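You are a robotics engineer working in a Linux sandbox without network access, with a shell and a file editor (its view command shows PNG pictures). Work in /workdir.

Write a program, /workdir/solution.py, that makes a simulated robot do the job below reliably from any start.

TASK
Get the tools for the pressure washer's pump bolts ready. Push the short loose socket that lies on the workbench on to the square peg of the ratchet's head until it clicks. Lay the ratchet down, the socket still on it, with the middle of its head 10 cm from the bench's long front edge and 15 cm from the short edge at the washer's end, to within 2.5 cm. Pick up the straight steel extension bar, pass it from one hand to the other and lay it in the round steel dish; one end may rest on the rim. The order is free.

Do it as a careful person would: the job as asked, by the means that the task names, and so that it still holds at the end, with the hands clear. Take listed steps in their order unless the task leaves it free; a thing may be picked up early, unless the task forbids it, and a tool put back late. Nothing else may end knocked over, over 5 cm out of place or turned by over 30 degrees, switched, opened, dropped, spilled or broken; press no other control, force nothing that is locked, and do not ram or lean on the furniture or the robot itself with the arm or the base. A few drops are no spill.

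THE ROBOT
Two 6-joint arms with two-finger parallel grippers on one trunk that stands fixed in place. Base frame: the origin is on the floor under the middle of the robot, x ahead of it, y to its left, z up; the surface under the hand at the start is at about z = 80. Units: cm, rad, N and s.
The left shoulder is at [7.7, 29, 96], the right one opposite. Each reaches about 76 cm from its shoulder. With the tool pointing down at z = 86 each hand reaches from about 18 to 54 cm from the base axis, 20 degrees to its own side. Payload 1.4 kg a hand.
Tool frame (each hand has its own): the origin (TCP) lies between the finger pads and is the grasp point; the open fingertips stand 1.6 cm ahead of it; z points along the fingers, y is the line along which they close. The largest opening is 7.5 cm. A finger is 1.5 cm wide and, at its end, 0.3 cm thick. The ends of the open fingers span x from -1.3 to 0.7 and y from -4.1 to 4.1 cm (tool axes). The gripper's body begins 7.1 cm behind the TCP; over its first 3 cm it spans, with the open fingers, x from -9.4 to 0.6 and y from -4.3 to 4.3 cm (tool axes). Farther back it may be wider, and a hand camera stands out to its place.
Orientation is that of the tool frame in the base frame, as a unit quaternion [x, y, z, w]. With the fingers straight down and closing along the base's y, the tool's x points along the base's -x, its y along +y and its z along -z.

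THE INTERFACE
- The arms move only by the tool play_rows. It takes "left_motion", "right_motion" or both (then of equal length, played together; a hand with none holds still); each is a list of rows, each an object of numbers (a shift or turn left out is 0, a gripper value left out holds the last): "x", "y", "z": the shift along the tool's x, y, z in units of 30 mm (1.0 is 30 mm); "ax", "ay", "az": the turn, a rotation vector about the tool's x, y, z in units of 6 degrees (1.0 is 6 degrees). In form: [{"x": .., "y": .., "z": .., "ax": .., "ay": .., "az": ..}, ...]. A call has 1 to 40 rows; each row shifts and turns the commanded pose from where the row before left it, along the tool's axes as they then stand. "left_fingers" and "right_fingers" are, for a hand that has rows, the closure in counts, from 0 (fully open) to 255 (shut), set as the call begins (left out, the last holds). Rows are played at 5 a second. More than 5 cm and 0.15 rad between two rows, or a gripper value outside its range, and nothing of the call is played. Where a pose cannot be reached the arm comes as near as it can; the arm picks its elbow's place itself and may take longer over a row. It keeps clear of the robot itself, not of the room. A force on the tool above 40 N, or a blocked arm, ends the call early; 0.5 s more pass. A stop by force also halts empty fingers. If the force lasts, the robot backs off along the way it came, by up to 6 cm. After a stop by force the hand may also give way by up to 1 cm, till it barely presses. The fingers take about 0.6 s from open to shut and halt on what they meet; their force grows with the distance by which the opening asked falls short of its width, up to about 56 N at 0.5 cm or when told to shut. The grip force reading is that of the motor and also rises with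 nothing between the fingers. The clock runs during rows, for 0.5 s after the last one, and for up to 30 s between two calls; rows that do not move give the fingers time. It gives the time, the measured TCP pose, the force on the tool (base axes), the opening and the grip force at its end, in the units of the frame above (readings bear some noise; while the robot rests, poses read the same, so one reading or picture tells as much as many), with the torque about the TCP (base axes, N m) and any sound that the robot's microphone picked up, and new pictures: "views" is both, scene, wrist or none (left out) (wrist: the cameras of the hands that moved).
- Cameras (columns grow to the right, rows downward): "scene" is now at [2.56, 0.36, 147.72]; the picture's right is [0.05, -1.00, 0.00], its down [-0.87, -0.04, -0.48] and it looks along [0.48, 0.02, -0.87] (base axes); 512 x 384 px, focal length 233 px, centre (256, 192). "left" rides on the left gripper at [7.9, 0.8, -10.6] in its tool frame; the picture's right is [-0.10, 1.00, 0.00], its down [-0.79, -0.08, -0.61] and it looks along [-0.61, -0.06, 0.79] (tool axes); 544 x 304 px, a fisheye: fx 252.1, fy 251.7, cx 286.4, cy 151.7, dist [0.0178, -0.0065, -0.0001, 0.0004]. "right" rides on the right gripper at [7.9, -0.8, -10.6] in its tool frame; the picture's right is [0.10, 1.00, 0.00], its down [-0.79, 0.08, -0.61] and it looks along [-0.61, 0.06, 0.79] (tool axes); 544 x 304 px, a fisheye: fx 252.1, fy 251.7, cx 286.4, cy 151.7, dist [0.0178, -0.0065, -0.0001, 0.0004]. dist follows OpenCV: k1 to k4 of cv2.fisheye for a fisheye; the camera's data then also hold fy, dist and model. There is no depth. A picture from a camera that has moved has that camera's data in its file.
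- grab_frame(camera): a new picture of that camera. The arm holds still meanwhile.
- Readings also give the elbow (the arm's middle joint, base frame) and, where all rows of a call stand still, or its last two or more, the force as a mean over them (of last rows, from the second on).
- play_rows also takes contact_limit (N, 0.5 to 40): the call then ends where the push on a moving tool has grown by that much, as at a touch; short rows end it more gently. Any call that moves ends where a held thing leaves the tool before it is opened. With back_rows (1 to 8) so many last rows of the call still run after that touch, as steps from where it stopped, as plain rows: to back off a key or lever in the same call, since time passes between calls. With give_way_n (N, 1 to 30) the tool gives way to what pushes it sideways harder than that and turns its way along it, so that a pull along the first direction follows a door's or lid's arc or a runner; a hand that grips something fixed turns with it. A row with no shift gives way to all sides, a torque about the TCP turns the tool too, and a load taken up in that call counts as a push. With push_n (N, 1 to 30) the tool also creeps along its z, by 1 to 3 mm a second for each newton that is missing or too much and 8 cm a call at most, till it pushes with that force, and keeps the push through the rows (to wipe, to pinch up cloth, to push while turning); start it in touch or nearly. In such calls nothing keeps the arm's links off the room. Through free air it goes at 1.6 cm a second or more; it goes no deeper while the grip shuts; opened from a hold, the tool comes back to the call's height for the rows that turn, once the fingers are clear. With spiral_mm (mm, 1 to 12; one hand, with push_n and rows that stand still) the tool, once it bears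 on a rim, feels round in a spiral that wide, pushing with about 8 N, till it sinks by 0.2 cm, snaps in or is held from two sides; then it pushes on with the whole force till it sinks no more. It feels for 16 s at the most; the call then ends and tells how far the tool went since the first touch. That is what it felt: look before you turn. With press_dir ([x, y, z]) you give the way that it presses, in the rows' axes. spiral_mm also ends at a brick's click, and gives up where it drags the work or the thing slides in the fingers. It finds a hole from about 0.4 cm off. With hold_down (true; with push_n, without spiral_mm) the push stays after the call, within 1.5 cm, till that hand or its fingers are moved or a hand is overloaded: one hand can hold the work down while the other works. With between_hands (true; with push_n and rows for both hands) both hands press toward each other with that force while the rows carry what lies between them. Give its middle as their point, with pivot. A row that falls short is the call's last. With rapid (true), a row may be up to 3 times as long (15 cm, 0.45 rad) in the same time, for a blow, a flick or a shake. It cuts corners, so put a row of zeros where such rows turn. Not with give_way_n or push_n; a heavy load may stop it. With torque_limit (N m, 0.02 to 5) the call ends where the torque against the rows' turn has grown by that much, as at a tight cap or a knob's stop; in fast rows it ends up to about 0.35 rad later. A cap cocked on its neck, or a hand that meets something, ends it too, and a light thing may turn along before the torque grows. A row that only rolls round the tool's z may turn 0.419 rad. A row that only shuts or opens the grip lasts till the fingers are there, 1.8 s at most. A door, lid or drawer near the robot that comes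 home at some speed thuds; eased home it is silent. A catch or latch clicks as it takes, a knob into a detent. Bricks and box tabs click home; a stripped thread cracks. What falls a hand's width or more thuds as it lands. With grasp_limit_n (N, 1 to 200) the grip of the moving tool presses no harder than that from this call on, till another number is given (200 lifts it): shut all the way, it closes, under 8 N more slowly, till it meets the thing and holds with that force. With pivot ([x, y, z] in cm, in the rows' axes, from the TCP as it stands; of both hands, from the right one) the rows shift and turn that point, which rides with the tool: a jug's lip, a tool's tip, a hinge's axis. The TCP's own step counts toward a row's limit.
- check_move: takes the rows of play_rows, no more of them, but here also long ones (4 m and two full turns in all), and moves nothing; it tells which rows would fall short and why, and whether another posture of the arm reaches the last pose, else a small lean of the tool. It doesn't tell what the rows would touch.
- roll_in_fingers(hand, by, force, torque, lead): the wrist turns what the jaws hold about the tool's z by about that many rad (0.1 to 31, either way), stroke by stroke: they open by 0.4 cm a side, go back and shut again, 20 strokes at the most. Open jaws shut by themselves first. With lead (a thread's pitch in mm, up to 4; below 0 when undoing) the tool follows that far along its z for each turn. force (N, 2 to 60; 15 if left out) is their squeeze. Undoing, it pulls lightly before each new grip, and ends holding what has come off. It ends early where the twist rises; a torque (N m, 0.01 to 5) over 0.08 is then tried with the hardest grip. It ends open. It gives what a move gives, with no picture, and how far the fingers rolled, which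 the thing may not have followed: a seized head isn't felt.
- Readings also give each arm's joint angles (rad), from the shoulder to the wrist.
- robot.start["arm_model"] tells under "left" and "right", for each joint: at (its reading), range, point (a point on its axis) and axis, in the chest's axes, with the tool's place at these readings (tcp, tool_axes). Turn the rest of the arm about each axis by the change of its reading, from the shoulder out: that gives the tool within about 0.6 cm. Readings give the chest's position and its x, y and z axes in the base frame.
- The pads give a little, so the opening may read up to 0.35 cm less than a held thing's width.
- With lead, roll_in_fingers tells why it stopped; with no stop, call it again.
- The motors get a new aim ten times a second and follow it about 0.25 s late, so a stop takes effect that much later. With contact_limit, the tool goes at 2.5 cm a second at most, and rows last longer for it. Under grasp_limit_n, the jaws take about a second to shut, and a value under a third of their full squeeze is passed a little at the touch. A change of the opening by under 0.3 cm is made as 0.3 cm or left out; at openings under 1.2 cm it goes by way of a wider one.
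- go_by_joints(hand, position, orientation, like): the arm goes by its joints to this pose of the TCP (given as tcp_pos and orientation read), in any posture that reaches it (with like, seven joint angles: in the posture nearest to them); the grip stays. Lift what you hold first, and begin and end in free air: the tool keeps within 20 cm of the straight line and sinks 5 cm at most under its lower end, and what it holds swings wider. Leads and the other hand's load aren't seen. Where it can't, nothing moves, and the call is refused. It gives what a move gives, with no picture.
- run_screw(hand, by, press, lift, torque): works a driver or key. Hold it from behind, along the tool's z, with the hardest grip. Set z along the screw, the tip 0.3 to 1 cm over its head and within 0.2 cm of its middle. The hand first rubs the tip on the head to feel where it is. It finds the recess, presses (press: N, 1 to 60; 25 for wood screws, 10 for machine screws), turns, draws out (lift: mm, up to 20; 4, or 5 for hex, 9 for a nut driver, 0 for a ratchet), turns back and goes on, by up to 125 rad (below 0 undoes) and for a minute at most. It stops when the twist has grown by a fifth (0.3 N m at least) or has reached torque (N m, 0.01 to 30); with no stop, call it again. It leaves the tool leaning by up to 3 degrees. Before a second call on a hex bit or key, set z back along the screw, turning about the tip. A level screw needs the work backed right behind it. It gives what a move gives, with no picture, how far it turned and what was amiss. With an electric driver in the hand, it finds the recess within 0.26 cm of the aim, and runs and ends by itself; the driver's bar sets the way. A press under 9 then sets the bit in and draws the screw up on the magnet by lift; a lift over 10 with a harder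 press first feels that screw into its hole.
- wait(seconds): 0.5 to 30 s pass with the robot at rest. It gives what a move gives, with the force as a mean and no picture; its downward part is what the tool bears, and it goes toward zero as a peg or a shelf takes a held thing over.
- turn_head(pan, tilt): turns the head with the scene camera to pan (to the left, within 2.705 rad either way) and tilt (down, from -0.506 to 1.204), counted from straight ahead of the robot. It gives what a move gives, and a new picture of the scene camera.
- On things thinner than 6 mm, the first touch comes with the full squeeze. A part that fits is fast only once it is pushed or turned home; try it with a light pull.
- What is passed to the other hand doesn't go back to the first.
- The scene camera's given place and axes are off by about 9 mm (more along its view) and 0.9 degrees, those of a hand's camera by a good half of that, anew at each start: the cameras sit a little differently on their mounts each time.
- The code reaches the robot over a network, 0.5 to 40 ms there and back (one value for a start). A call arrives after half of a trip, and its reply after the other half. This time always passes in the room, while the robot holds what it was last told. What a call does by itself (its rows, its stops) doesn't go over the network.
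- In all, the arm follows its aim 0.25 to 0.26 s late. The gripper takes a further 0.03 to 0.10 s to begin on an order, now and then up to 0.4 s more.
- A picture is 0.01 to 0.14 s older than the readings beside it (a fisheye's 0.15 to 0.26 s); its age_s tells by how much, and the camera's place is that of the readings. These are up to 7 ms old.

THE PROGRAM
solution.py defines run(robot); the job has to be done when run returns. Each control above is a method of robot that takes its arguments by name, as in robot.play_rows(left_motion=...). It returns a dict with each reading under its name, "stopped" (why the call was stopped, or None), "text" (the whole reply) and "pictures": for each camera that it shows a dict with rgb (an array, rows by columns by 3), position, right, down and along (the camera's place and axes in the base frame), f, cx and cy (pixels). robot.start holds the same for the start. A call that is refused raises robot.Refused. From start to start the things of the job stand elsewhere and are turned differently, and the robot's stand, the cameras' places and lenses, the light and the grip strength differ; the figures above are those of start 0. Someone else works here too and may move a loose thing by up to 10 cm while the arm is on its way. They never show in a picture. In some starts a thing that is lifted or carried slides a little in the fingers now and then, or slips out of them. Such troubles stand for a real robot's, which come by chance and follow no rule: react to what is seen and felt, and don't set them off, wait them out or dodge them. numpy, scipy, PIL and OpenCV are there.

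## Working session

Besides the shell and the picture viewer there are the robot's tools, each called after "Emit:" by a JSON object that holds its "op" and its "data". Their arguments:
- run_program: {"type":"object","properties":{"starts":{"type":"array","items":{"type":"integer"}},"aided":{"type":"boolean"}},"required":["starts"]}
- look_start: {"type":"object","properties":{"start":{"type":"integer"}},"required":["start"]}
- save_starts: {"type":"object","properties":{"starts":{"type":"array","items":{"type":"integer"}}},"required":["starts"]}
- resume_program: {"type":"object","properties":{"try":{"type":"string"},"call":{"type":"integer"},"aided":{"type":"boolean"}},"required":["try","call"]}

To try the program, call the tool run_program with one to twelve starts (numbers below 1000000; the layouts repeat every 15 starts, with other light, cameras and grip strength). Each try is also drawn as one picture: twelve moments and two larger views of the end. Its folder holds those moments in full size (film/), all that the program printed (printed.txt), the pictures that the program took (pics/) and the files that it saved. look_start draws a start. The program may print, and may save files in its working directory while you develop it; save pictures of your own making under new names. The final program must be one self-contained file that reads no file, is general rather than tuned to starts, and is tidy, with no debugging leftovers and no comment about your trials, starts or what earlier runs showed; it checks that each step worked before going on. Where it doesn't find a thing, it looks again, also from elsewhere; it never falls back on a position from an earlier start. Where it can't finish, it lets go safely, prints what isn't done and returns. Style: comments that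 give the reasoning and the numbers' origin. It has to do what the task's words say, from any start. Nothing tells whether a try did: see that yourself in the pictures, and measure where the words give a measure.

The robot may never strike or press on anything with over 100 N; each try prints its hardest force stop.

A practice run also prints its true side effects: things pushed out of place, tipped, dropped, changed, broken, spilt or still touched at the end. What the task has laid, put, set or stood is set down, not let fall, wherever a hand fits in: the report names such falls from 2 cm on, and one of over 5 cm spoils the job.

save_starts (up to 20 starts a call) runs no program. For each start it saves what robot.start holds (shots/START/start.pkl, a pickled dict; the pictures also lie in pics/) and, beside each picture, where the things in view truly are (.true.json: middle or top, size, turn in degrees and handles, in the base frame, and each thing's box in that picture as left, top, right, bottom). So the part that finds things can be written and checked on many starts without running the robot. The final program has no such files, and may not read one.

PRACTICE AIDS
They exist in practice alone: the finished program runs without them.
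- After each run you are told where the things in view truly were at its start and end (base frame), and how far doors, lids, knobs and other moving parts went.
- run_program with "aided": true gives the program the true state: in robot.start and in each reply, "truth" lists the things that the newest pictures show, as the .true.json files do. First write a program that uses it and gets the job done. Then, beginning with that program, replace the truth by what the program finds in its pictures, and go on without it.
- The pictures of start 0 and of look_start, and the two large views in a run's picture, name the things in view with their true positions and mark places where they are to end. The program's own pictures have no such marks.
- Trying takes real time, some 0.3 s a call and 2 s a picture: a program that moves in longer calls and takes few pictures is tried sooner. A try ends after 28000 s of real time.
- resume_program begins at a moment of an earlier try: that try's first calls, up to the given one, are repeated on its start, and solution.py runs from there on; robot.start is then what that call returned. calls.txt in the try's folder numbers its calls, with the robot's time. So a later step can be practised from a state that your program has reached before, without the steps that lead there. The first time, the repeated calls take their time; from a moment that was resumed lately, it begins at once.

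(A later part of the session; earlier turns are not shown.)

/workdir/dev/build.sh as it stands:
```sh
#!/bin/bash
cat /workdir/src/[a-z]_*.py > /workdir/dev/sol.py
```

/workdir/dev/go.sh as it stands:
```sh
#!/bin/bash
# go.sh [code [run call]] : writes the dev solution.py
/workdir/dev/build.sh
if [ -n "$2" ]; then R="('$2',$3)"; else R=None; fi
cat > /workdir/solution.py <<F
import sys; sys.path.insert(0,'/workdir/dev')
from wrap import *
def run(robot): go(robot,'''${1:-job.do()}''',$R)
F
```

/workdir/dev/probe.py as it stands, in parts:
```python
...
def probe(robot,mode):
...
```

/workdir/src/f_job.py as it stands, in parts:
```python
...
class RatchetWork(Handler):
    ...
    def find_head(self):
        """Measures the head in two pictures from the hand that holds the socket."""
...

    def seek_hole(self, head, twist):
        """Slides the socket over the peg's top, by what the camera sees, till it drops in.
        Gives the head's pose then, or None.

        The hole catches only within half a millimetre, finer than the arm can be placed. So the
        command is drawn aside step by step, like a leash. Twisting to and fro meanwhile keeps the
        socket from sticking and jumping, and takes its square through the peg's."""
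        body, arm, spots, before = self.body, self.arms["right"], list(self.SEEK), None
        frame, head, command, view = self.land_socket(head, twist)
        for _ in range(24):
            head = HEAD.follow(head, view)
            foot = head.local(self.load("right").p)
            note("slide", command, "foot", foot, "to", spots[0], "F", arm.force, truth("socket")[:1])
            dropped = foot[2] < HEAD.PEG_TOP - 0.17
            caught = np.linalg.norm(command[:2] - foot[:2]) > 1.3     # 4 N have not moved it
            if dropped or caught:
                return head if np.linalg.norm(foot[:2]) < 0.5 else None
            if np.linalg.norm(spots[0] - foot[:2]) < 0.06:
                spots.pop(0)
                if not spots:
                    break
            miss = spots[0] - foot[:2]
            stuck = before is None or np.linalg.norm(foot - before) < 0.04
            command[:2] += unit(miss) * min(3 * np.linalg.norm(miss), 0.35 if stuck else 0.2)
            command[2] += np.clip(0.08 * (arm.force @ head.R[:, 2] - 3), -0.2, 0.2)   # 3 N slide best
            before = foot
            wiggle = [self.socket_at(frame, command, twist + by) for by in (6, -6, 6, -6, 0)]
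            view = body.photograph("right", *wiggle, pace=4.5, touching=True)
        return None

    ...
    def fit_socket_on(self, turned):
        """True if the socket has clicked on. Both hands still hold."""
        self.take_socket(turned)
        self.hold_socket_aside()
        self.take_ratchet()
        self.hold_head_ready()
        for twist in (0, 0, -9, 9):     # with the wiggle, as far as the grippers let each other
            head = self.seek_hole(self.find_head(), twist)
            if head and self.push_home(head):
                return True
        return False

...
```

Emit:
{"op": "resume_program", "data": {"try": "046_start742342", "call": 62, "aided": true}}

```text
start 742342: the program ran to its end; ended at 169 s after 5 calls; force stops 0; side effects: ratchet is still touched; socket is still touched; picture: runs/050_start742342/film.png
truly, at the start (base frame, cm): ratchet middle [55.9, 6.1, 81.6], turned -90.0 degrees; workbench top [78.3, -47.3, 80.0], turned -90.0 degrees; extension bar middle [41.9, -18.8, 80.7], turned -91.0 degrees; steel parts dish middle [59.0, -17.0, 82.1], turned -90.0 degrees; socket middle [45.0, 0.0, 81.3], turned -90.0 degrees
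truly, at the end (base frame, cm): ratchet middle [43.7, 4.0, 81.6], turned -77.0 degrees; workbench top [78.3, -47.3, 80.0], turned -90.0 degrees; extension bar middle [41.9, -18.8, 80.7], turned -91.0 degrees; steel parts dish middle [59.0, -17.0, 82.1], turned -90.0 degrees; socket middle [44.9, -3.9, 84.5], turned -78.0 degrees; right washer wheel middle [78.5, -16.3, 95.3], turned to 0.0 degrees (shut 0.0, open 360.0)
truly, parts that move: right washer wheel turns from 0 (shut) to 360 (open) degrees: 0 at the start, 0 to 0 on the way, 0 at the end
start [45.16 -4.17 82.59] [ 0.43  0.13 -0.9 ] [0.9, 1.2, 2.8]  [([43.6, 4.0, 81.6], -78.0, 12), ([44.7, -4.0, 84.6], -78.0, 17)]
tp [45.29 -4.21 82.46] [ 0.42  0.14 -0.9 ] [-4.9, -1.7, 12.0]  [([43.6, 4.0, 81.6], -77.0, 12), ([44.8, -3.9, 84.5], -78.0, 16)]
tp [45.46 -4.17 82.43] [ 0.43  0.13 -0.89] [-7.6, -4.5, 10.6]  [([43.7, 4.0, 81.6], -77.0, 12), ([44.9, -3.9, 84.5], -78.0, 12)]
```

```bash
cd /workdir && cat > solution.py <<'E'
import sys; sys.path.insert(0,'/workdir/dev')
from probe import *
def run(robot): probe(robot,[(0,0.3)]+[(0.25,0)]*4)
E
```

```text
(no output)
```

Emit:
{"op": "resume_program", "data": {"try": "046_start742342", "call": 62, "aided": true}}

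```text
start 742342: the program ran to its end; ended at 172 s after 11 calls; force stops 0; side effects: ratchet is still touched; socket is still touched; picture: runs/051_start742342/film.png
truly, at the start (base frame, cm): ratchet middle [55.9, 6.1, 81.6], turned -90.0 degrees; workbench top [78.3, -47.3, 80.0], turned -90.0 degrees; extension bar middle [41.9, -18.8, 80.7], turned -91.0 degrees; steel parts dish middle [59.0, -17.0, 82.1], turned -90.0 degrees; socket middle [45.0, 0.0, 81.3], turned -90.0 degrees
truly, at the end (base frame, cm): ratchet middle [43.7, 4.0, 81.6], turned -78.0 degrees; workbench top [78.3, -47.3, 80.0], turned -90.0 degrees; extension bar middle [41.9, -18.8, 80.7], turned -91.0 degrees; steel parts dish middle [59.0, -17.0, 82.1], turned -90.0 degrees; socket middle [44.5, -4.6, 84.4], turned -77.0 degrees; right washer wheel middle [78.5, -16.3, 95.3], turned to 0.0 degrees (shut 0.0, open 360.0)
truly, parts that move: right washer wheel turns from 0 (shut) to 360 (open) degrees: 0 at the start, 0 to 0 on the way, 0 at the end
start [45.16 -4.17 82.59] [ 0.43  0.13 -0.9 ] [0.9, 1.2, 2.8]  [([43.6, 4.0, 81.6], -78.0, 12), ([44.7, -4.0, 84.6], -78.0, 17)]
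(0, 0.3) [45.05 -4.37 82.49] [ 0.41  0.13 -0.9 ] [-2.5, -0.2, 2.1]  [([43.7, 4.0, 81.6], -78.0, 12), ([44.6, -4.1, 84.4], -78.0, 16)]
(0.25, 0) [44.99 -4.48 82.43] [ 0.41  0.13 -0.9 ] [-2.4, 0.2, 3.3]  [([43.7, 4.0, 81.6], -78.0, 12), ([44.5, -4.2, 84.4], -78.0, 16)]
(0.25, 0) [45.02 -4.51 82.46] [ 0.41  0.14 -0.9 ] [0.6, 1.0, 3.3]  [([43.7, 4.0, 81.6], -78.0, 12), ([44.5, -4.2, 84.4], -78.0, 16)]
(0.25, 0) [44.95 -4.74 82.44] [ 0.4   0.14 -0.9 ] [-1.6, 0.9, 2.8]  [([43.7, 4.0, 81.6], -78.0, 12), ([44.5, -4.5, 84.4], -78.0, 16)]
(0.25, 0) [44.98 -4.84 82.46] [ 0.4   0.15 -0.9 ] [1.1, 2.0, 2.8]  [([43.7, 4.0, 81.6], -78.0, 12), ([44.5, -4.6, 84.4], -77.0, 16)]
```

```bash
cd /workdir && cat > solution.py <<'E'
import sys; sys.path.insert(0,'/workdir/dev')
from probe import *
def run(robot): probe(robot,[(0,0.3)]+[(-0.25,0)]*4)
E
```

```text
(no output)
```

Emit:
{"op": "resume_program", "data": {"try": "046_start742342", "call": 62, "aided": true}}

```text
start 742342: the program ran to its end; ended at 172 s after 11 calls; force stops 0; side effects: ratchet is still touched; socket is still touched; picture: runs/052_start742342/film.png
truly, at the start (base frame, cm): ratchet middle [55.9, 6.1, 81.6], turned -90.0 degrees; workbench top [78.3, -47.3, 80.0], turned -90.0 degrees; extension bar middle [41.9, -18.8, 80.7], turned -91.0 degrees; steel parts dish middle [59.0, -17.0, 82.1], turned -90.0 degrees; socket middle [45.0, 0.0, 81.3], turned -90.0 degrees
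truly, at the end (base frame, cm): ratchet middle [43.7, 4.0, 81.6], turned -78.0 degrees; workbench top [78.3, -47.3, 80.0], turned -90.0 degrees; extension bar middle [41.9, -18.8, 80.7], turned -91.0 degrees; steel parts dish middle [59.0, -17.0, 82.1], turned -90.0 degrees; socket middle [44.5, -4.1, 84.4], turned -79.0 degrees; right washer wheel middle [78.5, -16.3, 95.3], turned to 0.0 degrees (shut 0.0, open 360.0)
truly, parts that move: right washer wheel turns from 0 (shut) to 360 (open) degrees: 0 at the start, 0 to 0 on the way, 0 at the end
start [45.16 -4.17 82.59] [ 0.43  0.13 -0.9 ] [0.9, 1.2, 2.8]  [([43.6, 4.0, 81.6], -78.0, 12), ([44.7, -4.0, 84.6], -78.0, 17)]
(0, 0.3) [45.05 -4.37 82.49] [ 0.41  0.13 -0.9 ] [-2.5, -0.2, 2.1]  [([43.7, 4.0, 81.6], -78.0, 12), ([44.6, -4.1, 84.4], -78.0, 16)]
(-0.25, 0) [44.95 -4.28 82.46] [ 0.41  0.13 -0.9 ] [2.1, 1.9, 3.4]  [([43.7, 4.0, 81.6], -78.0, 12), ([44.6, -4.1, 84.4], -78.0, 16)]
(-0.25, 0) [44.9  -4.25 82.44] [ 0.41  0.12 -0.9 ] [-2.8, -2.6, 2.7]  [([43.7, 4.0, 81.6], -78.0, 12), ([44.5, -4.1, 84.4], -78.0, 16)]
(-0.25, 0) [44.81 -4.16 82.44] [ 0.41  0.11 -0.91] [-0.7, 0.0, 3.3]  [([43.7, 4.0, 81.6], -78.0, 12), ([44.5, -4.1, 84.4], -78.0, 16)]
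(-0.25, 0) [44.77 -4.13 82.43] [ 0.41  0.11 -0.91] [1.1, 1.1, 4.2]  [([43.7, 4.0, 81.6], -78.0, 12), ([44.5, -4.1, 84.4], -79.0, 16)]
```

```bash
cd /workdir && for d in runs/039_* runs/043_* runs/036_* runs/037_* runs/038_*; do [ -f $d/dev.txt ] && echo "$d heads $(grep -c '>>> find_head' $d/dev.txt) slides $(grep -c ' slide \[' $d/dev.txt) $(grep ' slide \[' $d/dev.txt | tail -1 | cut -c1-110)"; done; for d in runs/046_*; do echo $d $(wc -l < $d/calls.txt); done
```

```text
runs/039_start1013 heads 1 slides 4 #57 slide [ 0.41 -1.02  0.06] foot [0.   0.03 0.82] dark 0.81 to (0, -0.06) F [-2.8 -2.6  0.4] []
runs/039_start10240 heads 1 slides 6 #57 slide [ 0.48 -0.9   0.3 ] foot [0.01 0.07 0.82] dark 0.68 to (0, -0.06) F [0.6 1.7 2.1] []
runs/039_start11999 heads 1 slides 4 #62 slide [ 0.06 -0.45  0.16] foot [0.01 0.01 0.83] dark 0.62 to (0, 0.04) F [0.3 0.1 2.9] []
runs/039_start2291 heads 1 slides 6 #61 slide [-0.06 -0.9   0.52] foot [0.01 0.04 0.78] dark 0.73 to (0, 0.04) F [2.5 2.2 2.8] []
runs/039_start3456 heads 1 slides 4 #53 slide [ 0.04 -0.39  0.26] foot [0.01 0.07 0.82] dark 0.71 to (0, 0.04) F [-0.4 -0.3  1.2] []
runs/039_start407 heads 1 slides 5 #57 slide [ 0.25 -0.77  0.5 ] foot [-0.01 -0.    0.79] dark 0.7 to (0, -0.06) F [0.4 0.3 2.3] []
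runs/039_start4520 heads 1 slides 13 #68 slide [-0.14  0.27  0.35] foot [-0.01  0.07  0.72] dark 0.6 to (0, -0.06) F [-0.9 -1.   0.8] []
runs/039_start5777 heads 1 slides 1 #55 slide [-0.04  0.26  0.28] foot [-0.03 -0.03  0.87] dark 0.86 to (0, 0.04) F [-4.8 -3.9  3.1] []
runs/039_start6104 heads 1 slides 3 #54 slide [ 0.21 -0.76  0.25] foot [0.03 0.04 0.9 ] dark 0.83 to (0, 0.04) F [-2.7 -1.7  2.2] []
runs/039_start7355 heads 15 slides 214 #643 slide [-0.06 -0.91  0.29] foot [-0.    0.01  0.83] dark 0.92 to (0, 0.04) F [-2.7 -2.8  1.3] []
runs/039_start8888 heads 1 slides 3 #54 slide [ 0.26 -0.6   0.13] foot [0.   0.03 0.89] dark 0.62 to (0, 0.04) F [-3.  -2.7  1.4] []
runs/039_start9123 heads 1 slides 4 #58 slide [-0.27 -0.49  0.28] foot [-0.02  0.02  0.83] dark 0.74 to (0, 0.04) F [2.8 1.5 2.3] []
runs/043_start105924 heads 1 slides 3 #58 slide [-0.13 -0.69  0.35] foot [-0.01  0.03  0.83] to (0, -0.06) F [0.3 0.  2. ] []
runs/043_start15015 heads 1 slides 3 #55 slide [ 0.74 -0.59  0.04] foot [0.05 0.01 0.89] to (0, 0.04) F [-0.3  0.1  2.3] []
runs/043_start222220 heads 1 slides 3 #69 slide [ 0.36  0.19 -0.16] foot [0.03 0.05 0.9 ] to (0, 0.04) F [-2.9 -1.5  2.6] []
runs/043_start27316 heads 1 slides 5 #64 slide [ 0.   -0.67  0.21] foot [0.01 0.   0.77] to (0, 0.04) F [1.  0.6 2.9] []
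runs/043_start318851 heads 1 slides 3 #59 slide [ 0.1  -0.33  0.51] foot [0.01 0.07 0.86] to (0, 0.04) F [-0.7 -0.5  2.5] []
runs/043_start33002 heads 1 slides 7 #63 slide [ 0.14 -0.39  0.68] foot [ 0.04 -0.03  0.91] to (0, 0.16) F [ 0.5 -1.1  1.5] []
runs/043_start48513 heads 1 slides 6 #60 slide [-0.12 -0.54  0.09] foot [0.01 0.03 0.79] to (0, -0.06) F [-0.4 -0.5  2.2] []
runs/043_start52009 heads 1 slides 4 #60 slide [ 0.03 -0.47  0.35] foot [0.03 0.02 0.87] to (0, 0.04) F [-0.4 -1.8  0.8] []
runs/043_start61730 heads 1 slides 4 #56 slide [-0.01 -1.01  0.06] foot [0.04 0.02 0.76] to (0, -0.06) F [-1.1 -1.7  0.9] []
runs/043_start70566 heads 1 slides 3 #54 slide [-0.07 -0.73  0.27] foot [ 0.02 -0.03  0.81] to (0, -0.06) F [-0.6 -2.7  1.1] []
runs/043_start84322 heads 1 slides 4 #53 slide [-0.3  -0.86  0.16] foot [ 0.   -0.    0.87] to (0, 0.04) F [-0.6 -2.3  2.3] []
runs/043_start91148 heads 1 slides 5 #60 slide [ 0.26 -0.16  0.01] foot [0.01 0.05 0.78] to (0, -0.06) F [-1.7 -1.6  0.9] []
runs/036_start312 heads 0 slides 0 
runs/037_start400 heads 4 slides 12 #157 slide [ 0.02 -0.4   0.41] foot [-0.    0.08  0.87] dark 0.71 to (0, 0.04) F [1.  1.5 1.3] [('sock', [40.3
runs/037_start401 heads 1 slides 10 #112 slide [-0.32 -0.19  0.37] foot [ 0.03 -0.05  0.82] dark 0.68 to (0, 0.04) F [-2.5 -2.5  1.8] [('sock', [4
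runs/037_start402 heads 1 slides 4 #57 slide [-0.14 -0.43  0.17] foot [ 0.02 -0.02  0.85] dark 0.53 to (0, 0.04) F [2.5 0.7 1.5] [('sock', [35.2,
runs/037_start403 heads 1 slides 5 #58 slide [ 0.04 -0.75  0.35] foot [0.01 0.02 0.88] dark 0.74 to (0, 0.04) F [0.6 0.5 1.9] [('sock', [44.6, -8
runs/037_start404 heads 1 slides 2 #55 slide [ 0.3  -0.51  0.03] foot [0.01 0.01 0.84] dark 0.76 to (0, 0.04) F [1.4 1.8 3.3] [('sock', [40.4, -4
runs/037_start405 heads 1 slides 2 #56 slide [ 0.37 -0.34  0.06] foot [-0.01  0.03  0.8 ] dark 0.83 to (0, 0.04) F [0.7 0.8 3.1] [('sock', [35.2,
runs/037_start406 heads 5 slides 3 #144 slide [-0.06 -0.6   0.23] foot [0.05 0.   0.82] dark 0.81 to (0, 0.04) F [-2.2 -2.6  0.5] [('sock', [40.0
runs/037_start407 heads 24 slides 271 #849 slide [-0.06 -1.36  1.12] foot [0.06 0.02 1.19] dark 0.79 to (0, -0.06) F [3.4 1.7 4.7] [('sock', [40.5, 
runs/037_start408 heads 1 slides 10 #64 slide [-0.01 -0.39  0.16] foot [-0.03  0.08  0.85] dark 0.9 to (0, 0.04) F [-4.3 -3.3  0.8] [('sock', [44.
runs/037_start409 heads 1 slides 8 #61 slide [-0.3  -0.13  0.06] foot [0.03 0.04 0.77] dark 0.59 to (0, -0.06) F [-1.1 -0.7  2.1] [('sock', [40.2
runs/037_start410 heads 1 slides 5 #55 slide [ 0.14 -1.02  0.31] foot [0.01 0.02 0.81] dark 0.48 to (0, 0.04) F [-2.  -1.3  1. ] [('sock', [39.7,
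runs/037_start411 heads 1 slides 4 #55 slide [-0.12 -0.34  0.33] foot [0.03 0.01 0.86] dark 0.93 to (0, 0.04) F [-2.2 -2.8  0.1] [('sock', [35.6,
runs/038_start420 heads 2 slides 24 #87 slide [ 0.04 -1.12  0.38] foot [-0.    0.05  0.87] dark 0.64 to (0, -0.06) F [0.5 0.4 2. ] [('sock', [35.5
runs/038_start421 heads 2 slides 34 #96 slide [ 0.17 -0.24  0.15] foot [0.06 0.07 0.83] dark 0.64 to (0, -0.06) F [-4.1 -3.6  0.8] [('sock', [40.3
runs/038_start422 heads 3 slides 45 #116 slide [ 0.   -0.65  0.29] foot [-0.01  0.07  0.83] dark 0.88 to (0, 0.04) F [-2.3 -1.6  1.3] [('sock', [4
runs/038_start423 heads 4 slides 77 #158 slide [-0.   -0.98  0.34] foot [-0.02  0.07  0.79] dark 0.55 to (0, 0.04) F [-0.4 -1.6  1. ] [('sock', [4
runs/038_start424 heads 1 slides 7 #60 slide [-0.24  0.01  0.19] foot [0.01 0.14 0.77] dark 0.82 to (0, -0.06) F [-1.6 -1.7  0.4] [('sock', [40.2
runs/038_start425 heads 1 slides 4 #60 slide [ 0.07 -0.92  0.21] foot [ 0.01 -0.02  0.89] dark 0.74 to (0, -0.06) F [0.3 0.2 1.1] [('sock', [39.9
runs/038_start426 heads 3 slides 41 #109 slide [ 0.32 -0.57 -0.1 ] foot [0.01 0.01 0.87] dark 0.62 to (0, 0.04) F [-4.  -4.5  2.4] [('sock', [35.5
runs/038_start427 heads 4 slides 86 #165 slide [ 0.01 -0.43  0.22] foot [0.01 0.04 0.74] dark 0.49 to (0, -0.06) F [1.4 0.6 1.7] [('sock', [45.3, 
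runs/046_start266101 125
runs/046_start367443 123
runs/046_start43510 120
runs/046_start536049 125
runs/046_start627330 131
runs/046_start655973 120
runs/046_start693740 128
runs/046_start742342 261
runs/046_start744197 131
runs/046_start796699 123
runs/046_start841106 125
runs/046_start842241 115
```

```bash
cd /workdir && ls runs/047_start742342 && python - <<'E'
def rep(f,a,b):
    s=open(f).read(); assert s.count(a)==1,(f,a,s.count(a)); open(f,'w').write(s.replace(a,b))
rep('src/f_job.py','def seek_hole(self, head, twist):','def seek_hole(self, head, twist, leash):')
rep('src/f_job.py','''            caught = np.linalg.norm(command[:2] - foot[:2]) > 1.3     # 4 N have not moved it
''','''            caught = np.linalg.norm(command[:2] - foot[:2]) > leash
''')
rep('src/f_job.py','''        for twist in (0, 0, -9, 9):     # with the wiggle, as far as the grippers let each other
            head = self.seek_hole(self.find_head(), twist)
''','''        # The twists go, with the wiggle, as far as the grippers let each other. A socket that a
        # leash of 1.3 cm (4 N) does not move has caught; if that proved false, it only stuck.
        for twist, leash in ((0, 1.3), (0, 2.2), (-9, 2.2), (9, 2.2)):
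            head = self.seek_hole(self.find_head(), twist, leash)
''')
E
dev/go.sh "
for k in range(8):
    head=job.seek_hole(job.find_head(),0,2.2)
    note('RESULT',k,head is not None)
    arm=job.arms['right']; up=job.head().R[:,2]; arm.aim=arm.q
    job.body.press('right', *[job.twisted(arm.pose.shifted(rise * up), by) for rise, by in ((0.6, 4), (1.2, -4), (1.8, 4), (2.4, 0))], pace=1.0)
" 047_start742342 45
```

```text
calls.txt
ck_16_look_round.pkl
ck_17_fit_socket_on.pkl
ck_27_take_ratchet.pkl
ck_45_find_head.pkl
dev.txt
film
film.png
log.pkl
pics
printed.txt
solution.py
```

Emit:
{"op": "resume_program", "data": {"try": "047_start742342", "call": 45, "aided": true}}

```text
start 742342: the program ran to its end; ended at 478 s after 154 calls; force stops 0; side effects: ratchet is still touched; socket is still touched; picture: runs/053_start742342/film.png
truly, at the start (base frame, cm): ratchet middle [55.9, 6.1, 81.6], turned -90.0 degrees; workbench top [78.3, -47.3, 80.0], turned -90.0 degrees; extension bar middle [41.9, -18.8, 80.7], turned -91.0 degrees; steel parts dish middle [59.0, -17.0, 82.1], turned -90.0 degrees; socket middle [45.0, 0.0, 81.3], turned -90.0 degrees
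truly, at the end (base frame, cm): ratchet middle [44.0, 3.8, 81.6], turned -78.0 degrees; workbench top [78.3, -47.3, 80.0], turned -90.0 degrees; extension bar middle [41.9, -18.8, 80.7], turned -91.0 degrees; steel parts dish middle [59.0, -17.0, 82.1], turned -90.0 degrees; socket middle [44.3, -4.5, 85.0], turned -77.0 degrees; right washer wheel middle [78.5, -16.3, 95.3], turned to 0.0 degrees (shut 0.0, open 360.0)
truly, parts that move: right washer wheel turns from 0 (shut) to 360 (open) degrees: 0 at the start, 0 to 0 on the way, 0 at the end; right engine lug slides from 0 (shut) to 0 (open) mm: 0 at the start, 0 to 0 on the way, 0 at the end; old pump inlet nut turns from 0 (shut) to 360 (open) degrees: -0 at the start, -0 to -0 on the way, -0 at the end
```

```bash
cd /workdir && cut -c1-190 $(ls -d runs/053_*)/dev.txt
```

```text
#45 >>> find_head t 142.8
#49 head [45.63 -3.8  82.51] 14.66 [(array([45.58, -3.44, 82.15]), np.float32(1.41), np.float64(13.9)), (array([45.57, -3.44, 82.15]), np.float32(1.41), np.float64(14.4))] -75.88 [('ratc', [
#53 socket in hand [ 0.35 -0.    2.36] [ 0.36 -0.    2.36] 0.85
#54 landed -0.05 [45.56 -3.36 82.15] lag [-0.1  -0.15 -0.7 ]
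#54 slide [-0.1  -0.11 -0.42] foot [-0.01  0.27  1.08] to (0, 0.04) F [-0.8 -0.3  6.3] [('sock', [45.1, -3.9, 84.6], -78.0, 14)]
#55 slide [-0.08 -0.46 -0.22] foot [-0.03  0.26  1.1 ] to (0, 0.04) F [3.2 1.3 3.9] [('sock', [45.1, -3.9, 84.6], -79.0, 15)]
#56 slide [-0.03 -0.81 -0.23] foot [-0.02  0.28  1.06] to (0, 0.04) F [-3.  -1.6  2.2] [('sock', [45.0, -3.9, 84.6], -79.0, 16)]
#57 slide [-0.01 -1.01 -0.23] foot [-0.04  0.17  1.13] to (0, 0.04) F [3.1 2.4 4.3] [('sock', [45.0, -3.9, 84.6], -78.0, 16)]
#58 slide [ 0.05 -1.2  -0.21] foot [-0.04  0.18  1.13] to (0, 0.04) F [-1.6 -0.8  3.4] [('sock', [45.0, -3.9, 84.6], -79.0, 16)]
#59 slide [ 0.14 -1.54 -0.15] foot [-0.16  0.13  1.05] to (0, 0.04) F [0.  0.3 2.8] [('sock', [44.8, -3.9, 84.5], -78.0, 17)]
#60 slide [ 0.32 -1.63 -0.17] foot [-0.13  0.02  1.08] to (0, 0.04) F [-0.1  0.   3.4] [('sock', [44.8, -3.9, 84.5], -79.0, 17)]
#61 slide [ 0.51 -1.61 -0.15] foot [-0.01 -0.18  1.02] to (0, 0.04) F [0.8 1.8 3.1] [('sock', [44.6, -4.1, 84.4], -78.0, 17)]
#62 slide [ 0.52 -1.41 -0.17] foot [ 0.11 -0.42  1.02] to (0, 0.04) F [-4.  -1.9  3. ] [('sock', [44.4, -4.2, 84.4], -78.0, 16)]
#63 slide [ 0.47 -1.21 -0.09] foot [ 0.17 -0.46  1.02] to (0, 0.04) F [-0.7 -0.8  3.2] [('sock', [44.4, -4.3, 84.4], -78.0, 16)]
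#64 slide [ 0.41 -1.03 -0.07] foot [ 0.16 -0.43  1.04] to (0, 0.04) F [0.5 0.1 3.3] [('sock', [44.5, -4.3, 84.4], -78.0, 15)]
#65 slide [ 0.34 -0.84 -0.06] foot [ 0.17 -0.45  1.07] to (0, 0.04) F [-3.4 -1.5  2. ] [('sock', [44.5, -4.3, 84.4], -78.0, 15)]
#66 slide [ 0.28 -0.65 -0.08] foot [ 0.19 -0.28  1.07] to (0, 0.04) F [-2.9 -1.9  1.9] [('sock', [44.6, -4.3, 84.4], -78.0, 15)]
#67 slide [ 0.17 -0.48 -0.11] foot [ 0.14 -0.24  1.06] to (0, 0.04) F [-2.9 -1.4  3.5] [('sock', [44.7, -4.2, 84.4], -78.0, 15)]
#68 slide [ 0.09 -0.3  -0.01] foot [-0.01 -0.17  1.07] to (0, 0.04) F [-1.9 -1.9  3. ] [('sock', [44.8, -4.1, 84.4], -79.0, 14)]
#69 slide [ 0.09 -0.1   0.02] foot [-0.03  0.06  0.98] to (0, 0.04) F [-2.1 -0.8  1.6] [('sock', [45.0, -4.0, 84.4], -78.0, 14)]
#70 slide [ 0.14 -0.29 -0.05] foot [-0.01  0.06  0.75] to (0, -0.06) F [-0.2  0.1  1.6] [('sock', [45.0, -4.0, 84.2], -79.0, 15)]
#70 RESULT 0 True
#71 >>> find_head t 204.3
#75 head [45.69 -3.41 82.16] 14.29 [(array([45.74, -3.54, 82.15]), np.float32(1.45), np.float64(15.8)), (array([45.74, -3.54, 82.15]), np.float32(1.45), np.float64(15.2))] -75.65 [('ratc', [
#77 socket in hand [ 0.36 -0.    2.36] [ 0.36 -0.    2.36] 0.86
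#78 landed -0.04 [45.85 -3.42 82.19] lag [-0.08  0.03 -0.04]
#78 slide [-0.08  0.07  0.24] foot [0.01 0.33 1.08] to (0, 0.04) F [-5.1 -3.4  3.7] [('sock', [45.2, -4.0, 84.6], -78.0, 15)]
#79 slide [-0.09 -0.28  0.41] foot [0.22 0.24 1.16] to (0, 0.04) F [-1.5 -1.4  2.3] [('sock', [45.2, -4.2, 84.6], -78.0, 15)]
#80 slide [-0.23 -0.41  0.38] foot [0.12 0.23 1.16] to (0, 0.04) F [0.6 0.4 3.6] [('sock', [45.2, -4.1, 84.6], -78.0, 16)]
#81 slide [-0.34 -0.58  0.41] foot [-0.03  0.12  1.16] to (0, 0.04) F [-0.6 -0.8  1.8] [('sock', [45.0, -4.0, 84.5], -79.0, 16)]
#82 slide [-0.27 -0.77  0.32] foot [0.   0.03 1.  ] to (0, 0.04) F [0.5 0.  1.5] [('sock', [45.0, -4.0, 84.4], -78.0, 16)]
#83 slide [-0.28 -0.97  0.19] foot [0.   0.   0.84] to (0, -0.06) F [-1.4 -0.8  1.6] [('sock', [45.0, -4.0, 84.2], -78.0, 16)]
#83 RESULT 1 True
#84 >>> find_head t 235.4
#89 head [45.69 -3.56 82.14] 15.32 [(array([45.73, -3.58, 82.15]), np.float32(1.42), np.float64(11.9)), (array([45.73, -3.58, 82.15]), np.float32(1.43), np.float64(12.4))] -75.81 [('ratc', [
#92 socket in hand [ 0.36 -0.    2.36] [0.34 0.   2.36] 0.83
#93 landed -0.03 [45.8  -3.46 82.17] lag [-0.11  0.02  0.14]
#93 slide [-0.11  0.06  0.28] foot [-0.15  0.49  1.08] to (0, 0.04) F [-5.  -3.9  3. ] [('sock', [45.4, -3.8, 84.6], -78.0, 13)]
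#94 slide [ 0.01 -0.27  0.37] foot [-0.15  0.41  1.11] to (0, 0.04) F [-4.3 -3.6  2. ] [('sock', [45.4, -3.9, 84.6], -78.0, 13)]
#95 slide [ 0.08 -0.45  0.38] foot [-0.13  0.42  1.09] to (0, 0.04) F [1.7 2.2 2.7] [('sock', [45.3, -3.9, 84.6], -78.0, 14)]
#96 slide [ 0.2  -0.78  0.31] foot [-0.06  0.28  1.12] to (0, 0.04) F [1.2 1.6 2.9] [('sock', [45.3, -4.0, 84.6], -78.0, 14)]
#97 slide [ 0.25 -0.98  0.27] foot [0.03 0.12 1.15] to (0, 0.04) F [0.9 0.7 2.8] [('sock', [45.1, -4.1, 84.5], -78.0, 14)]
#98 slide [ 0.17 -1.16  0.23] foot [-0.01  0.04  0.85] to (0, 0.04) F [2.7 1.6 2.4] [('sock', [45.1, -4.1, 84.3], -78.0, 14)]
#98 RESULT 2 True
#99 >>> find_head t 268.2
#104 head [45.71 -3.61 82.16] 12.35 [(array([45.78, -3.72, 82.15]), np.float32(1.47), np.float64(12.0)), (array([45.78, -3.72, 82.15]), np.float32(1.47), np.float64(12.0))] -75.9 [('ratc', [
#108 socket in hand [0.34 0.   2.36] [0.37 0.   2.36] 0.82
#109 landed -0.06 [45.81 -3.61 82.16] lag [-0.14  0.21  0.79]
#109 slide [-0.14  0.25  0.28] foot [-0.09  0.35  1.08] to (0, 0.04) F [-5.5 -3.6  2.6] [('sock', [45.4, -4.0, 84.6], -77.0, 12)]
#110 slide [-0.05 -0.09  0.35] foot [-0.05  0.34  1.1 ] to (0, 0.04) F [2.  2.3 4.3] [('sock', [45.4, -4.0, 84.6], -78.0, 12)]
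#111 slide [-0.02 -0.29  0.4 ] foot [-0.02  0.35  1.08] to (0, 0.04) F [3.2 2.6 4. ] [('sock', [45.3, -4.0, 84.6], -78.0, 13)]
#112 slide [ 0.01 -0.64  0.41] foot [0.   0.27 1.12] to (0, 0.04) F [3.7 3.  3.9] [('sock', [45.3, -4.1, 84.6], -78.0, 13)]
#113 slide [ 0.   -0.84  0.41] foot [-0.01  0.27  1.11] to (0, 0.04) F [ 1.6 -0.3  2.9] [('sock', [45.3, -4.1, 84.6], -78.0, 14)]
#114 slide [ 0.01 -1.19  0.37] foot [-0.01 -0.02  1.04] to (0, 0.04) F [0.9 1.1 2.9] [('sock', [45.0, -4.1, 84.4], -78.0, 14)]
#115 slide [ 0.06 -1.01  0.34] foot [0.01 0.01 0.94] to (0, 0.04) F [-2.5 -1.9  1.9] [('sock', [45.1, -4.1, 84.3], -78.0, 14)]
#116 slide [ 0.04 -1.21  0.29] foot [ 0.02 -0.05  0.87] to (0, -0.06) F [ 1.9 -0.2  2.2] [('sock', [45.1, -4.1, 84.2], -78.0, 14)]
#116 RESULT 3 True
#117 >>> find_head t 304.9
#122 head [45.7  -3.82 82.13] 11.97 [(array([45.76, -3.74, 82.15]), np.float32(1.38), np.float64(15.2)), (array([45.76, -3.74, 82.15]), np.float32(1.38), np.float64(15.0))] -76.07 [('ratc', 
#124 socket in hand [0.37 0.   2.36] [0.36 0.   2.36] 0.83
#125 landed -0.07 [45.74 -3.64 82.15] lag [-0.04  0.01 -0.01]
#125 slide [-0.04  0.05  0.27] foot [-0.04  0.3   1.08] to (0, 0.04) F [-3.7 -1.2  3.8] [('sock', [45.2, -4.1, 84.6], -78.0, 15)]
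#126 slide [ 0.01 -0.3   0.41] foot [0.05 0.19 1.16] to (0, 0.04) F [0.2 0.4 3. ] [('sock', [45.1, -4.2, 84.6], -78.0, 16)]
#127 slide [-0.05 -0.49  0.39] foot [0.07 0.23 1.18] to (0, 0.04) F [-0.3  0.5  3.3] [('sock', [45.2, -4.2, 84.6], -79.0, 16)]
#128 slide [-0.12 -0.68  0.41] foot [0.02 0.14 1.17] to (0, 0.04) F [-0.8 -0.8  2.1] [('sock', [45.1, -4.1, 84.6], -79.0, 16)]
#129 slide [-0.17 -0.87  0.35] foot [0.01 0.02 0.89] to (0, 0.04) F [ 1.9 -0.2  3.1] [('sock', [45.0, -4.2, 84.3], -79.0, 16)]
#129 RESULT 4 True
#130 >>> find_head t 334.1
#134 head [45.79 -3.76 82.18] 15.16 [(array([45.78, -3.77, 82.15]), np.float32(1.35), np.float64(14.4)), (array([45.78, -3.77, 82.15]), np.float32(1.35), np.float64(13.9))] -76.13 [('ratc', 
#138 socket in hand [0.36 0.   2.36] [0.36 0.   2.36] 0.82
#139 landed 0.01 [45.76 -3.63 82.15] lag [-0.01  0.14  0.46]
#139 slide [-0.01  0.18  0.28] foot [-0.09  0.21  1.08] to (0, 0.04) F [-4.9 -3.7  3.5] [('sock', [45.1, -4.1, 84.6], -78.0, 14)]
#140 slide [ 0.16 -0.13  0.42] foot [-0.    0.27  1.09] to (0, 0.04) F [1.4 1.1 3.6] [('sock', [45.2, -4.1, 84.6], -78.0, 14)]
#141 slide [ 0.16 -0.33  0.43] foot [0.05 0.27 1.12] to (0, 0.04) F [-1.8  0.1  1.5] [('sock', [45.2, -4.2, 84.6], -79.0, 15)]
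#142 slide [ 0.12 -0.53  0.34] foot [0.03 0.26 1.07] to (0, 0.04) F [0.2 0.  3.4] [('sock', [45.2, -4.2, 84.6], -79.0, 15)]
#143 slide [ 0.09 -0.72  0.36] foot [0.01 0.29 1.05] to (0, 0.04) F [2.  1.4 2.9] [('sock', [45.2, -4.2, 84.6], -79.0, 15)]
#144 slide [ 0.08 -0.92  0.3 ] foot [-0.01  0.28  1.07] to (0, 0.04) F [3.5 0.6 4.5] [('sock', [45.1, -4.2, 84.6], -79.0, 16)]
#145 slide [ 0.09 -1.27  0.34] foot [ 0.03 -0.03  1.04] to (0, 0.04) F [1.5 0.8 3.1] [('sock', [44.9, -4.2, 84.4], -79.0, 16)]
#146 slide [ 0.02 -1.09  0.31] foot [-0.   -0.07  1.04] to (0, 0.04) F [-0.3 -0.6  2.2] [('sock', [44.8, -4.2, 84.4], -79.0, 16)]
#147 slide [ 0.02 -0.89  0.25] foot [-0.   -0.15  1.05] to (0, 0.04) F [-0.4 -1.   3.4] [('sock', [44.8, -4.2, 84.4], -79.0, 15)]
#148 slide [ 0.02 -0.69  0.29] foot [-0.02 -0.09  1.02] to (0, 0.04) F [-2.9 -1.2  3. ] [('sock', [44.8, -4.2, 84.4], -78.0, 15)]
#149 slide [ 0.06 -0.49  0.34] foot [-0.06 -0.13  1.08] to (0, 0.04) F [-2.1 -1.6  2.2] [('sock', [44.9, -4.2, 84.5], -78.0, 15)]
#150 slide [ 0.12 -0.3   0.32] foot [0.02 0.01 1.03] to (0, 0.04) F [-3.3 -2.2  1.8] [('sock', [45.0, -4.2, 84.5], -79.0, 14)]
#151 slide [ 0.07 -0.49  0.29] foot [0.01 0.02 0.87] to (0, -0.06) F [-0.7 -1.   1.1] [('sock', [45.1, -4.2, 84.3], -78.0, 15)]
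#151 RESULT 5 True
#152 >>> find_head t 380.2
#157 head [45.81 -3.79 82.19] 13.96 [(array([45.95, -3.81, 82.15]), np.float32(0.94), np.float64(16.6)), (array([45.93, -3.81, 82.15]), np.float32(0.94), np.float64(12.4))] -76.06 [('ratc', 
#160 socket in hand [0.36 0.   2.36] [0.32 0.   2.36] 0.82
#161 landed 0.11 [45.96 -3.72 82.16] lag [ 0.05 -0.13  0.02]
#161 slide [ 0.05 -0.09  0.28] foot [-0.14  0.43  1.08] to (0, 0.04) F [-3.  -2.3  4.9] [('sock', [45.2, -4.1, 84.6], -78.0, 17)]
#162 slide [ 0.17 -0.42  0.48] foot [-0.08  0.43  1.06] to (0, 0.04) F [-1.1 -0.4  2.1] [('sock', [45.2, -4.1, 84.6], -78.0, 17)]
#163 slide [ 0.21 -0.62  0.43] foot [0.   0.32 1.12] to (0, 0.04) F [0.4 0.9 3.3] [('sock', [45.1, -4.2, 84.6], -78.0, 18)]
#164 slide [ 0.21 -0.82  0.43] foot [0.01 0.35 1.08] to (0, 0.04) F [-0.2  1.6  3. ] [('sock', [45.1, -4.2, 84.6], -78.0, 18)]
#165 slide [ 0.21 -1.02  0.41] foot [0.14 0.23 1.11] to (0, 0.04) F [1.6 1.  3. ] [('sock', [45.1, -4.4, 84.6], -79.0, 18)]
#166 slide [ 0.09 -1.18  0.36] foot [0.18 0.04 1.1 ] to (0, 0.04) F [0.8 1.4 3.3] [('sock', [44.9, -4.4, 84.5], -78.0, 18)]
#167 slide [-0.11 -1.18  0.35] foot [ 0.03 -0.15  1.06] to (0, 0.04) F [-2.8 -2.   2.3] [('sock', [44.7, -4.3, 84.4], -78.0, 18)]
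#168 slide [-0.15 -0.99  0.36] foot [-0.02 -0.12  0.98] to (0, 0.04) F [-0.7 -0.2  3.5] [('sock', [44.7, -4.3, 84.4], -78.0, 18)]
#169 slide [-0.13 -0.79  0.4 ] foot [-0.02 -0.1   0.95] to (0, 0.04) F [-4.2 -3.6  2.7] [('sock', [44.7, -4.3, 84.4], -78.0, 17)]
#170 slide [-0.08 -0.44  0.48] foot [-0.02 -0.03  1.02] to (0, 0.04) F [-4.9 -2.8  1.4] [('sock', [44.8, -4.2, 84.4], -78.0, 17)]
#171 slide [-0.03 -0.25  0.47] foot [0.01 0.11 0.89] to (0, 0.04) F [-2.4 -2.   0.4] [('sock', [45.0, -4.2, 84.3], -78.0, 17)]
#171 RESULT 6 True
#172 >>> find_head t 422.0
#176 head [45.95 -3.81 82.15] 16.58 [(array([45.95, -3.83, 82.15]), np.float32(1.04), np.float64(15.3)), (array([45.95, -3.83, 82.15]), np.float32(1.04), np.float64(15.8))] -76.06 [('ratc', 
#180 socket in hand [0.32 0.   2.36] [0.33 0.   2.36] 0.75
#181 landed 0.02 [45.87 -3.67 82.14] lag [-0.12  0.15  0.41]
#181 slide [-0.12  0.19  0.28] foot [0.24 0.05 1.08] to (0, 0.04) F [-2.9 -1.3  4.2] [('sock', [45.1, -4.5, 84.5], -78.0, 15)]
#182 slide [-0.47  0.18  0.43] foot [-0.27  0.09  1.12] to (0, 0.04) F [-5.4 -3.   1.5] [('sock', [45.0, -3.9, 84.5], -78.0, 15)]
#183 slide [-0.27  0.14  0.43] foot [-0.27  0.11  1.16] to (0, 0.04) F [-0.9 -0.3  3.4] [('sock', [45.0, -3.9, 84.5], -78.0, 15)]
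#184 slide [-0.08  0.09  0.47] foot [-0.2   0.3   1.08] to (0, 0.04) F [0.3 0.4 2.9] [('sock', [45.2, -4.0, 84.6], -78.0, 15)]
#185 slide [ 0.04 -0.06  0.45] foot [-0.29  0.31  1.13] to (0, 0.04) F [0.6 1.3 3.1] [('sock', [45.2, -3.9, 84.6], -78.0, 16)]
#186 slide [ 0.19 -0.2   0.43] foot [-0.17  0.35  1.16] to (0, 0.04) F [1.2 0.7 3.1] [('sock', [45.2, -4.0, 84.6], -78.0, 16)]
#187 slide [ 0.29 -0.38  0.4 ] foot [-0.08  0.28  1.15] to (0, 0.04) F [-0.2  0.4  3. ] [('sock', [45.2, -4.1, 84.6], -78.0, 16)]
#188 slide [ 0.35 -0.56  0.39] foot [-0.06  0.29  1.15] to (0, 0.04) F [1.4 1.6 3.4] [('sock', [45.2, -4.1, 84.6], -78.0, 17)]
#189 slide [ 0.44 -0.9   0.38] foot [-0.02  0.2   1.16] to (0, 0.04) F [0.8 1.2 3.1] [('sock', [45.1, -4.2, 84.6], -78.0, 17)]
#190 slide [ 0.46 -1.1   0.36] foot [0.11 0.05 1.06] to (0, 0.04) F [ 1.6 -0.8  2.7] [('sock', [45.0, -4.4, 84.5], -78.0, 17)]
#191 slide [ 0.26 -1.11  0.3 ] foot [ 0.18 -0.06  1.06] to (0, 0.04) F [-0.3 -1.2  4.4] [('sock', [44.9, -4.5, 84.4], -78.0, 17)]
#192 slide [ 0.09 -1.01  0.41] foot [ 0.03 -0.34  1.12] to (0, 0.04) F [-0.1 -0.9  3.5] [('sock', [44.6, -4.3, 84.4], -78.0, 17)]
#193 slide [ 0.07 -0.81  0.45] foot [ 0.05 -0.3   1.08] to (0, 0.04) F [-3.1 -2.4  1.4] [('sock', [44.7, -4.4, 84.4], -78.0, 16)]
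#194 slide [ 0.05 -0.62  0.39] foot [ 0.05 -0.19  1.05] to (0, 0.04) F [-1.3 -0.7  3.5] [('sock', [44.8, -4.3, 84.4], -78.0, 16)]
#195 slide [ 0.01 -0.42  0.45] foot [ 0.02 -0.19  1.07] to (0, 0.04) F [-0.5 -0.6  2.4] [('sock', [44.8, -4.3, 84.4], -78.0, 16)]
#196 slide [-0.02 -0.07  0.41] foot [ 0.02 -0.16  1.1 ] to (0, 0.04) F [-3.7 -2.4  2.1] [('sock', [44.9, -4.3, 84.4], -78.0, 15)]
#197 slide [-0.04  0.13  0.42] foot [0.02 0.04 0.93] to (0, 0.04) F [-2.2 -1.3  1.8] [('sock', [45.1, -4.2, 84.3], -78.0, 15)]
#198 slide [-0.08 -0.07  0.37] foot [0.   0.04 0.78] to (0, -0.06) F [0.3 1.4 2.8] [('sock', [45.1, -4.2, 84.2], -78.0, 16)]
#198 RESULT 7 True
calls 199 real time 804 cpu 44
```

```bash
cd /workdir && python - <<'E'
def rep(f,a,b):
    s=open(f).read(); assert s.count(a)==1,(f,a,s.count(a)); open(f,'w').write(s.replace(a,b))
rep('src/f_job.py','def seek_hole(self, head, twist, leash):','def seek_hole(self, head, twist):')
rep('src/f_job.py','''            caught = np.linalg.norm(command[:2] - foot[:2]) > leash
''','''            # On the flat top, friction holds it against up to 1.7 cm of leash (5 N).
            caught = np.linalg.norm(command[:2] - foot[:2]) > 2.1
''')
rep('src/f_job.py','''        # The twists go, with the wiggle, as far as the grippers let each other. A socket that a
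        # leash of 1.3 cm (4 N) does not move has caught; if that proved false, it only stuck.
        for twist, leash in ((0, 1.3), (0, 2.2), (-9, 2.2), (9, 2.2)):
            head = self.seek_hole(self.find_head(), twist, leash)
''','''        for twist in (0, 0, -9, 9):     # with the wiggle, as far as the grippers let each other
            head = self.seek_hole(self.find_head(), twist)
''')
E
dev/go.sh; python -c "
import random; random.seed(6)
print([random.randrange(1000,60000)*15+m for m in (12,13,14,3,7,12,13,14,0,6,3,7)])
"
```

```text
[794892, 579088, 823019, 94203, 491812, 764292, 272188, 51209, 15435, 158106, 666573, 591532]
```

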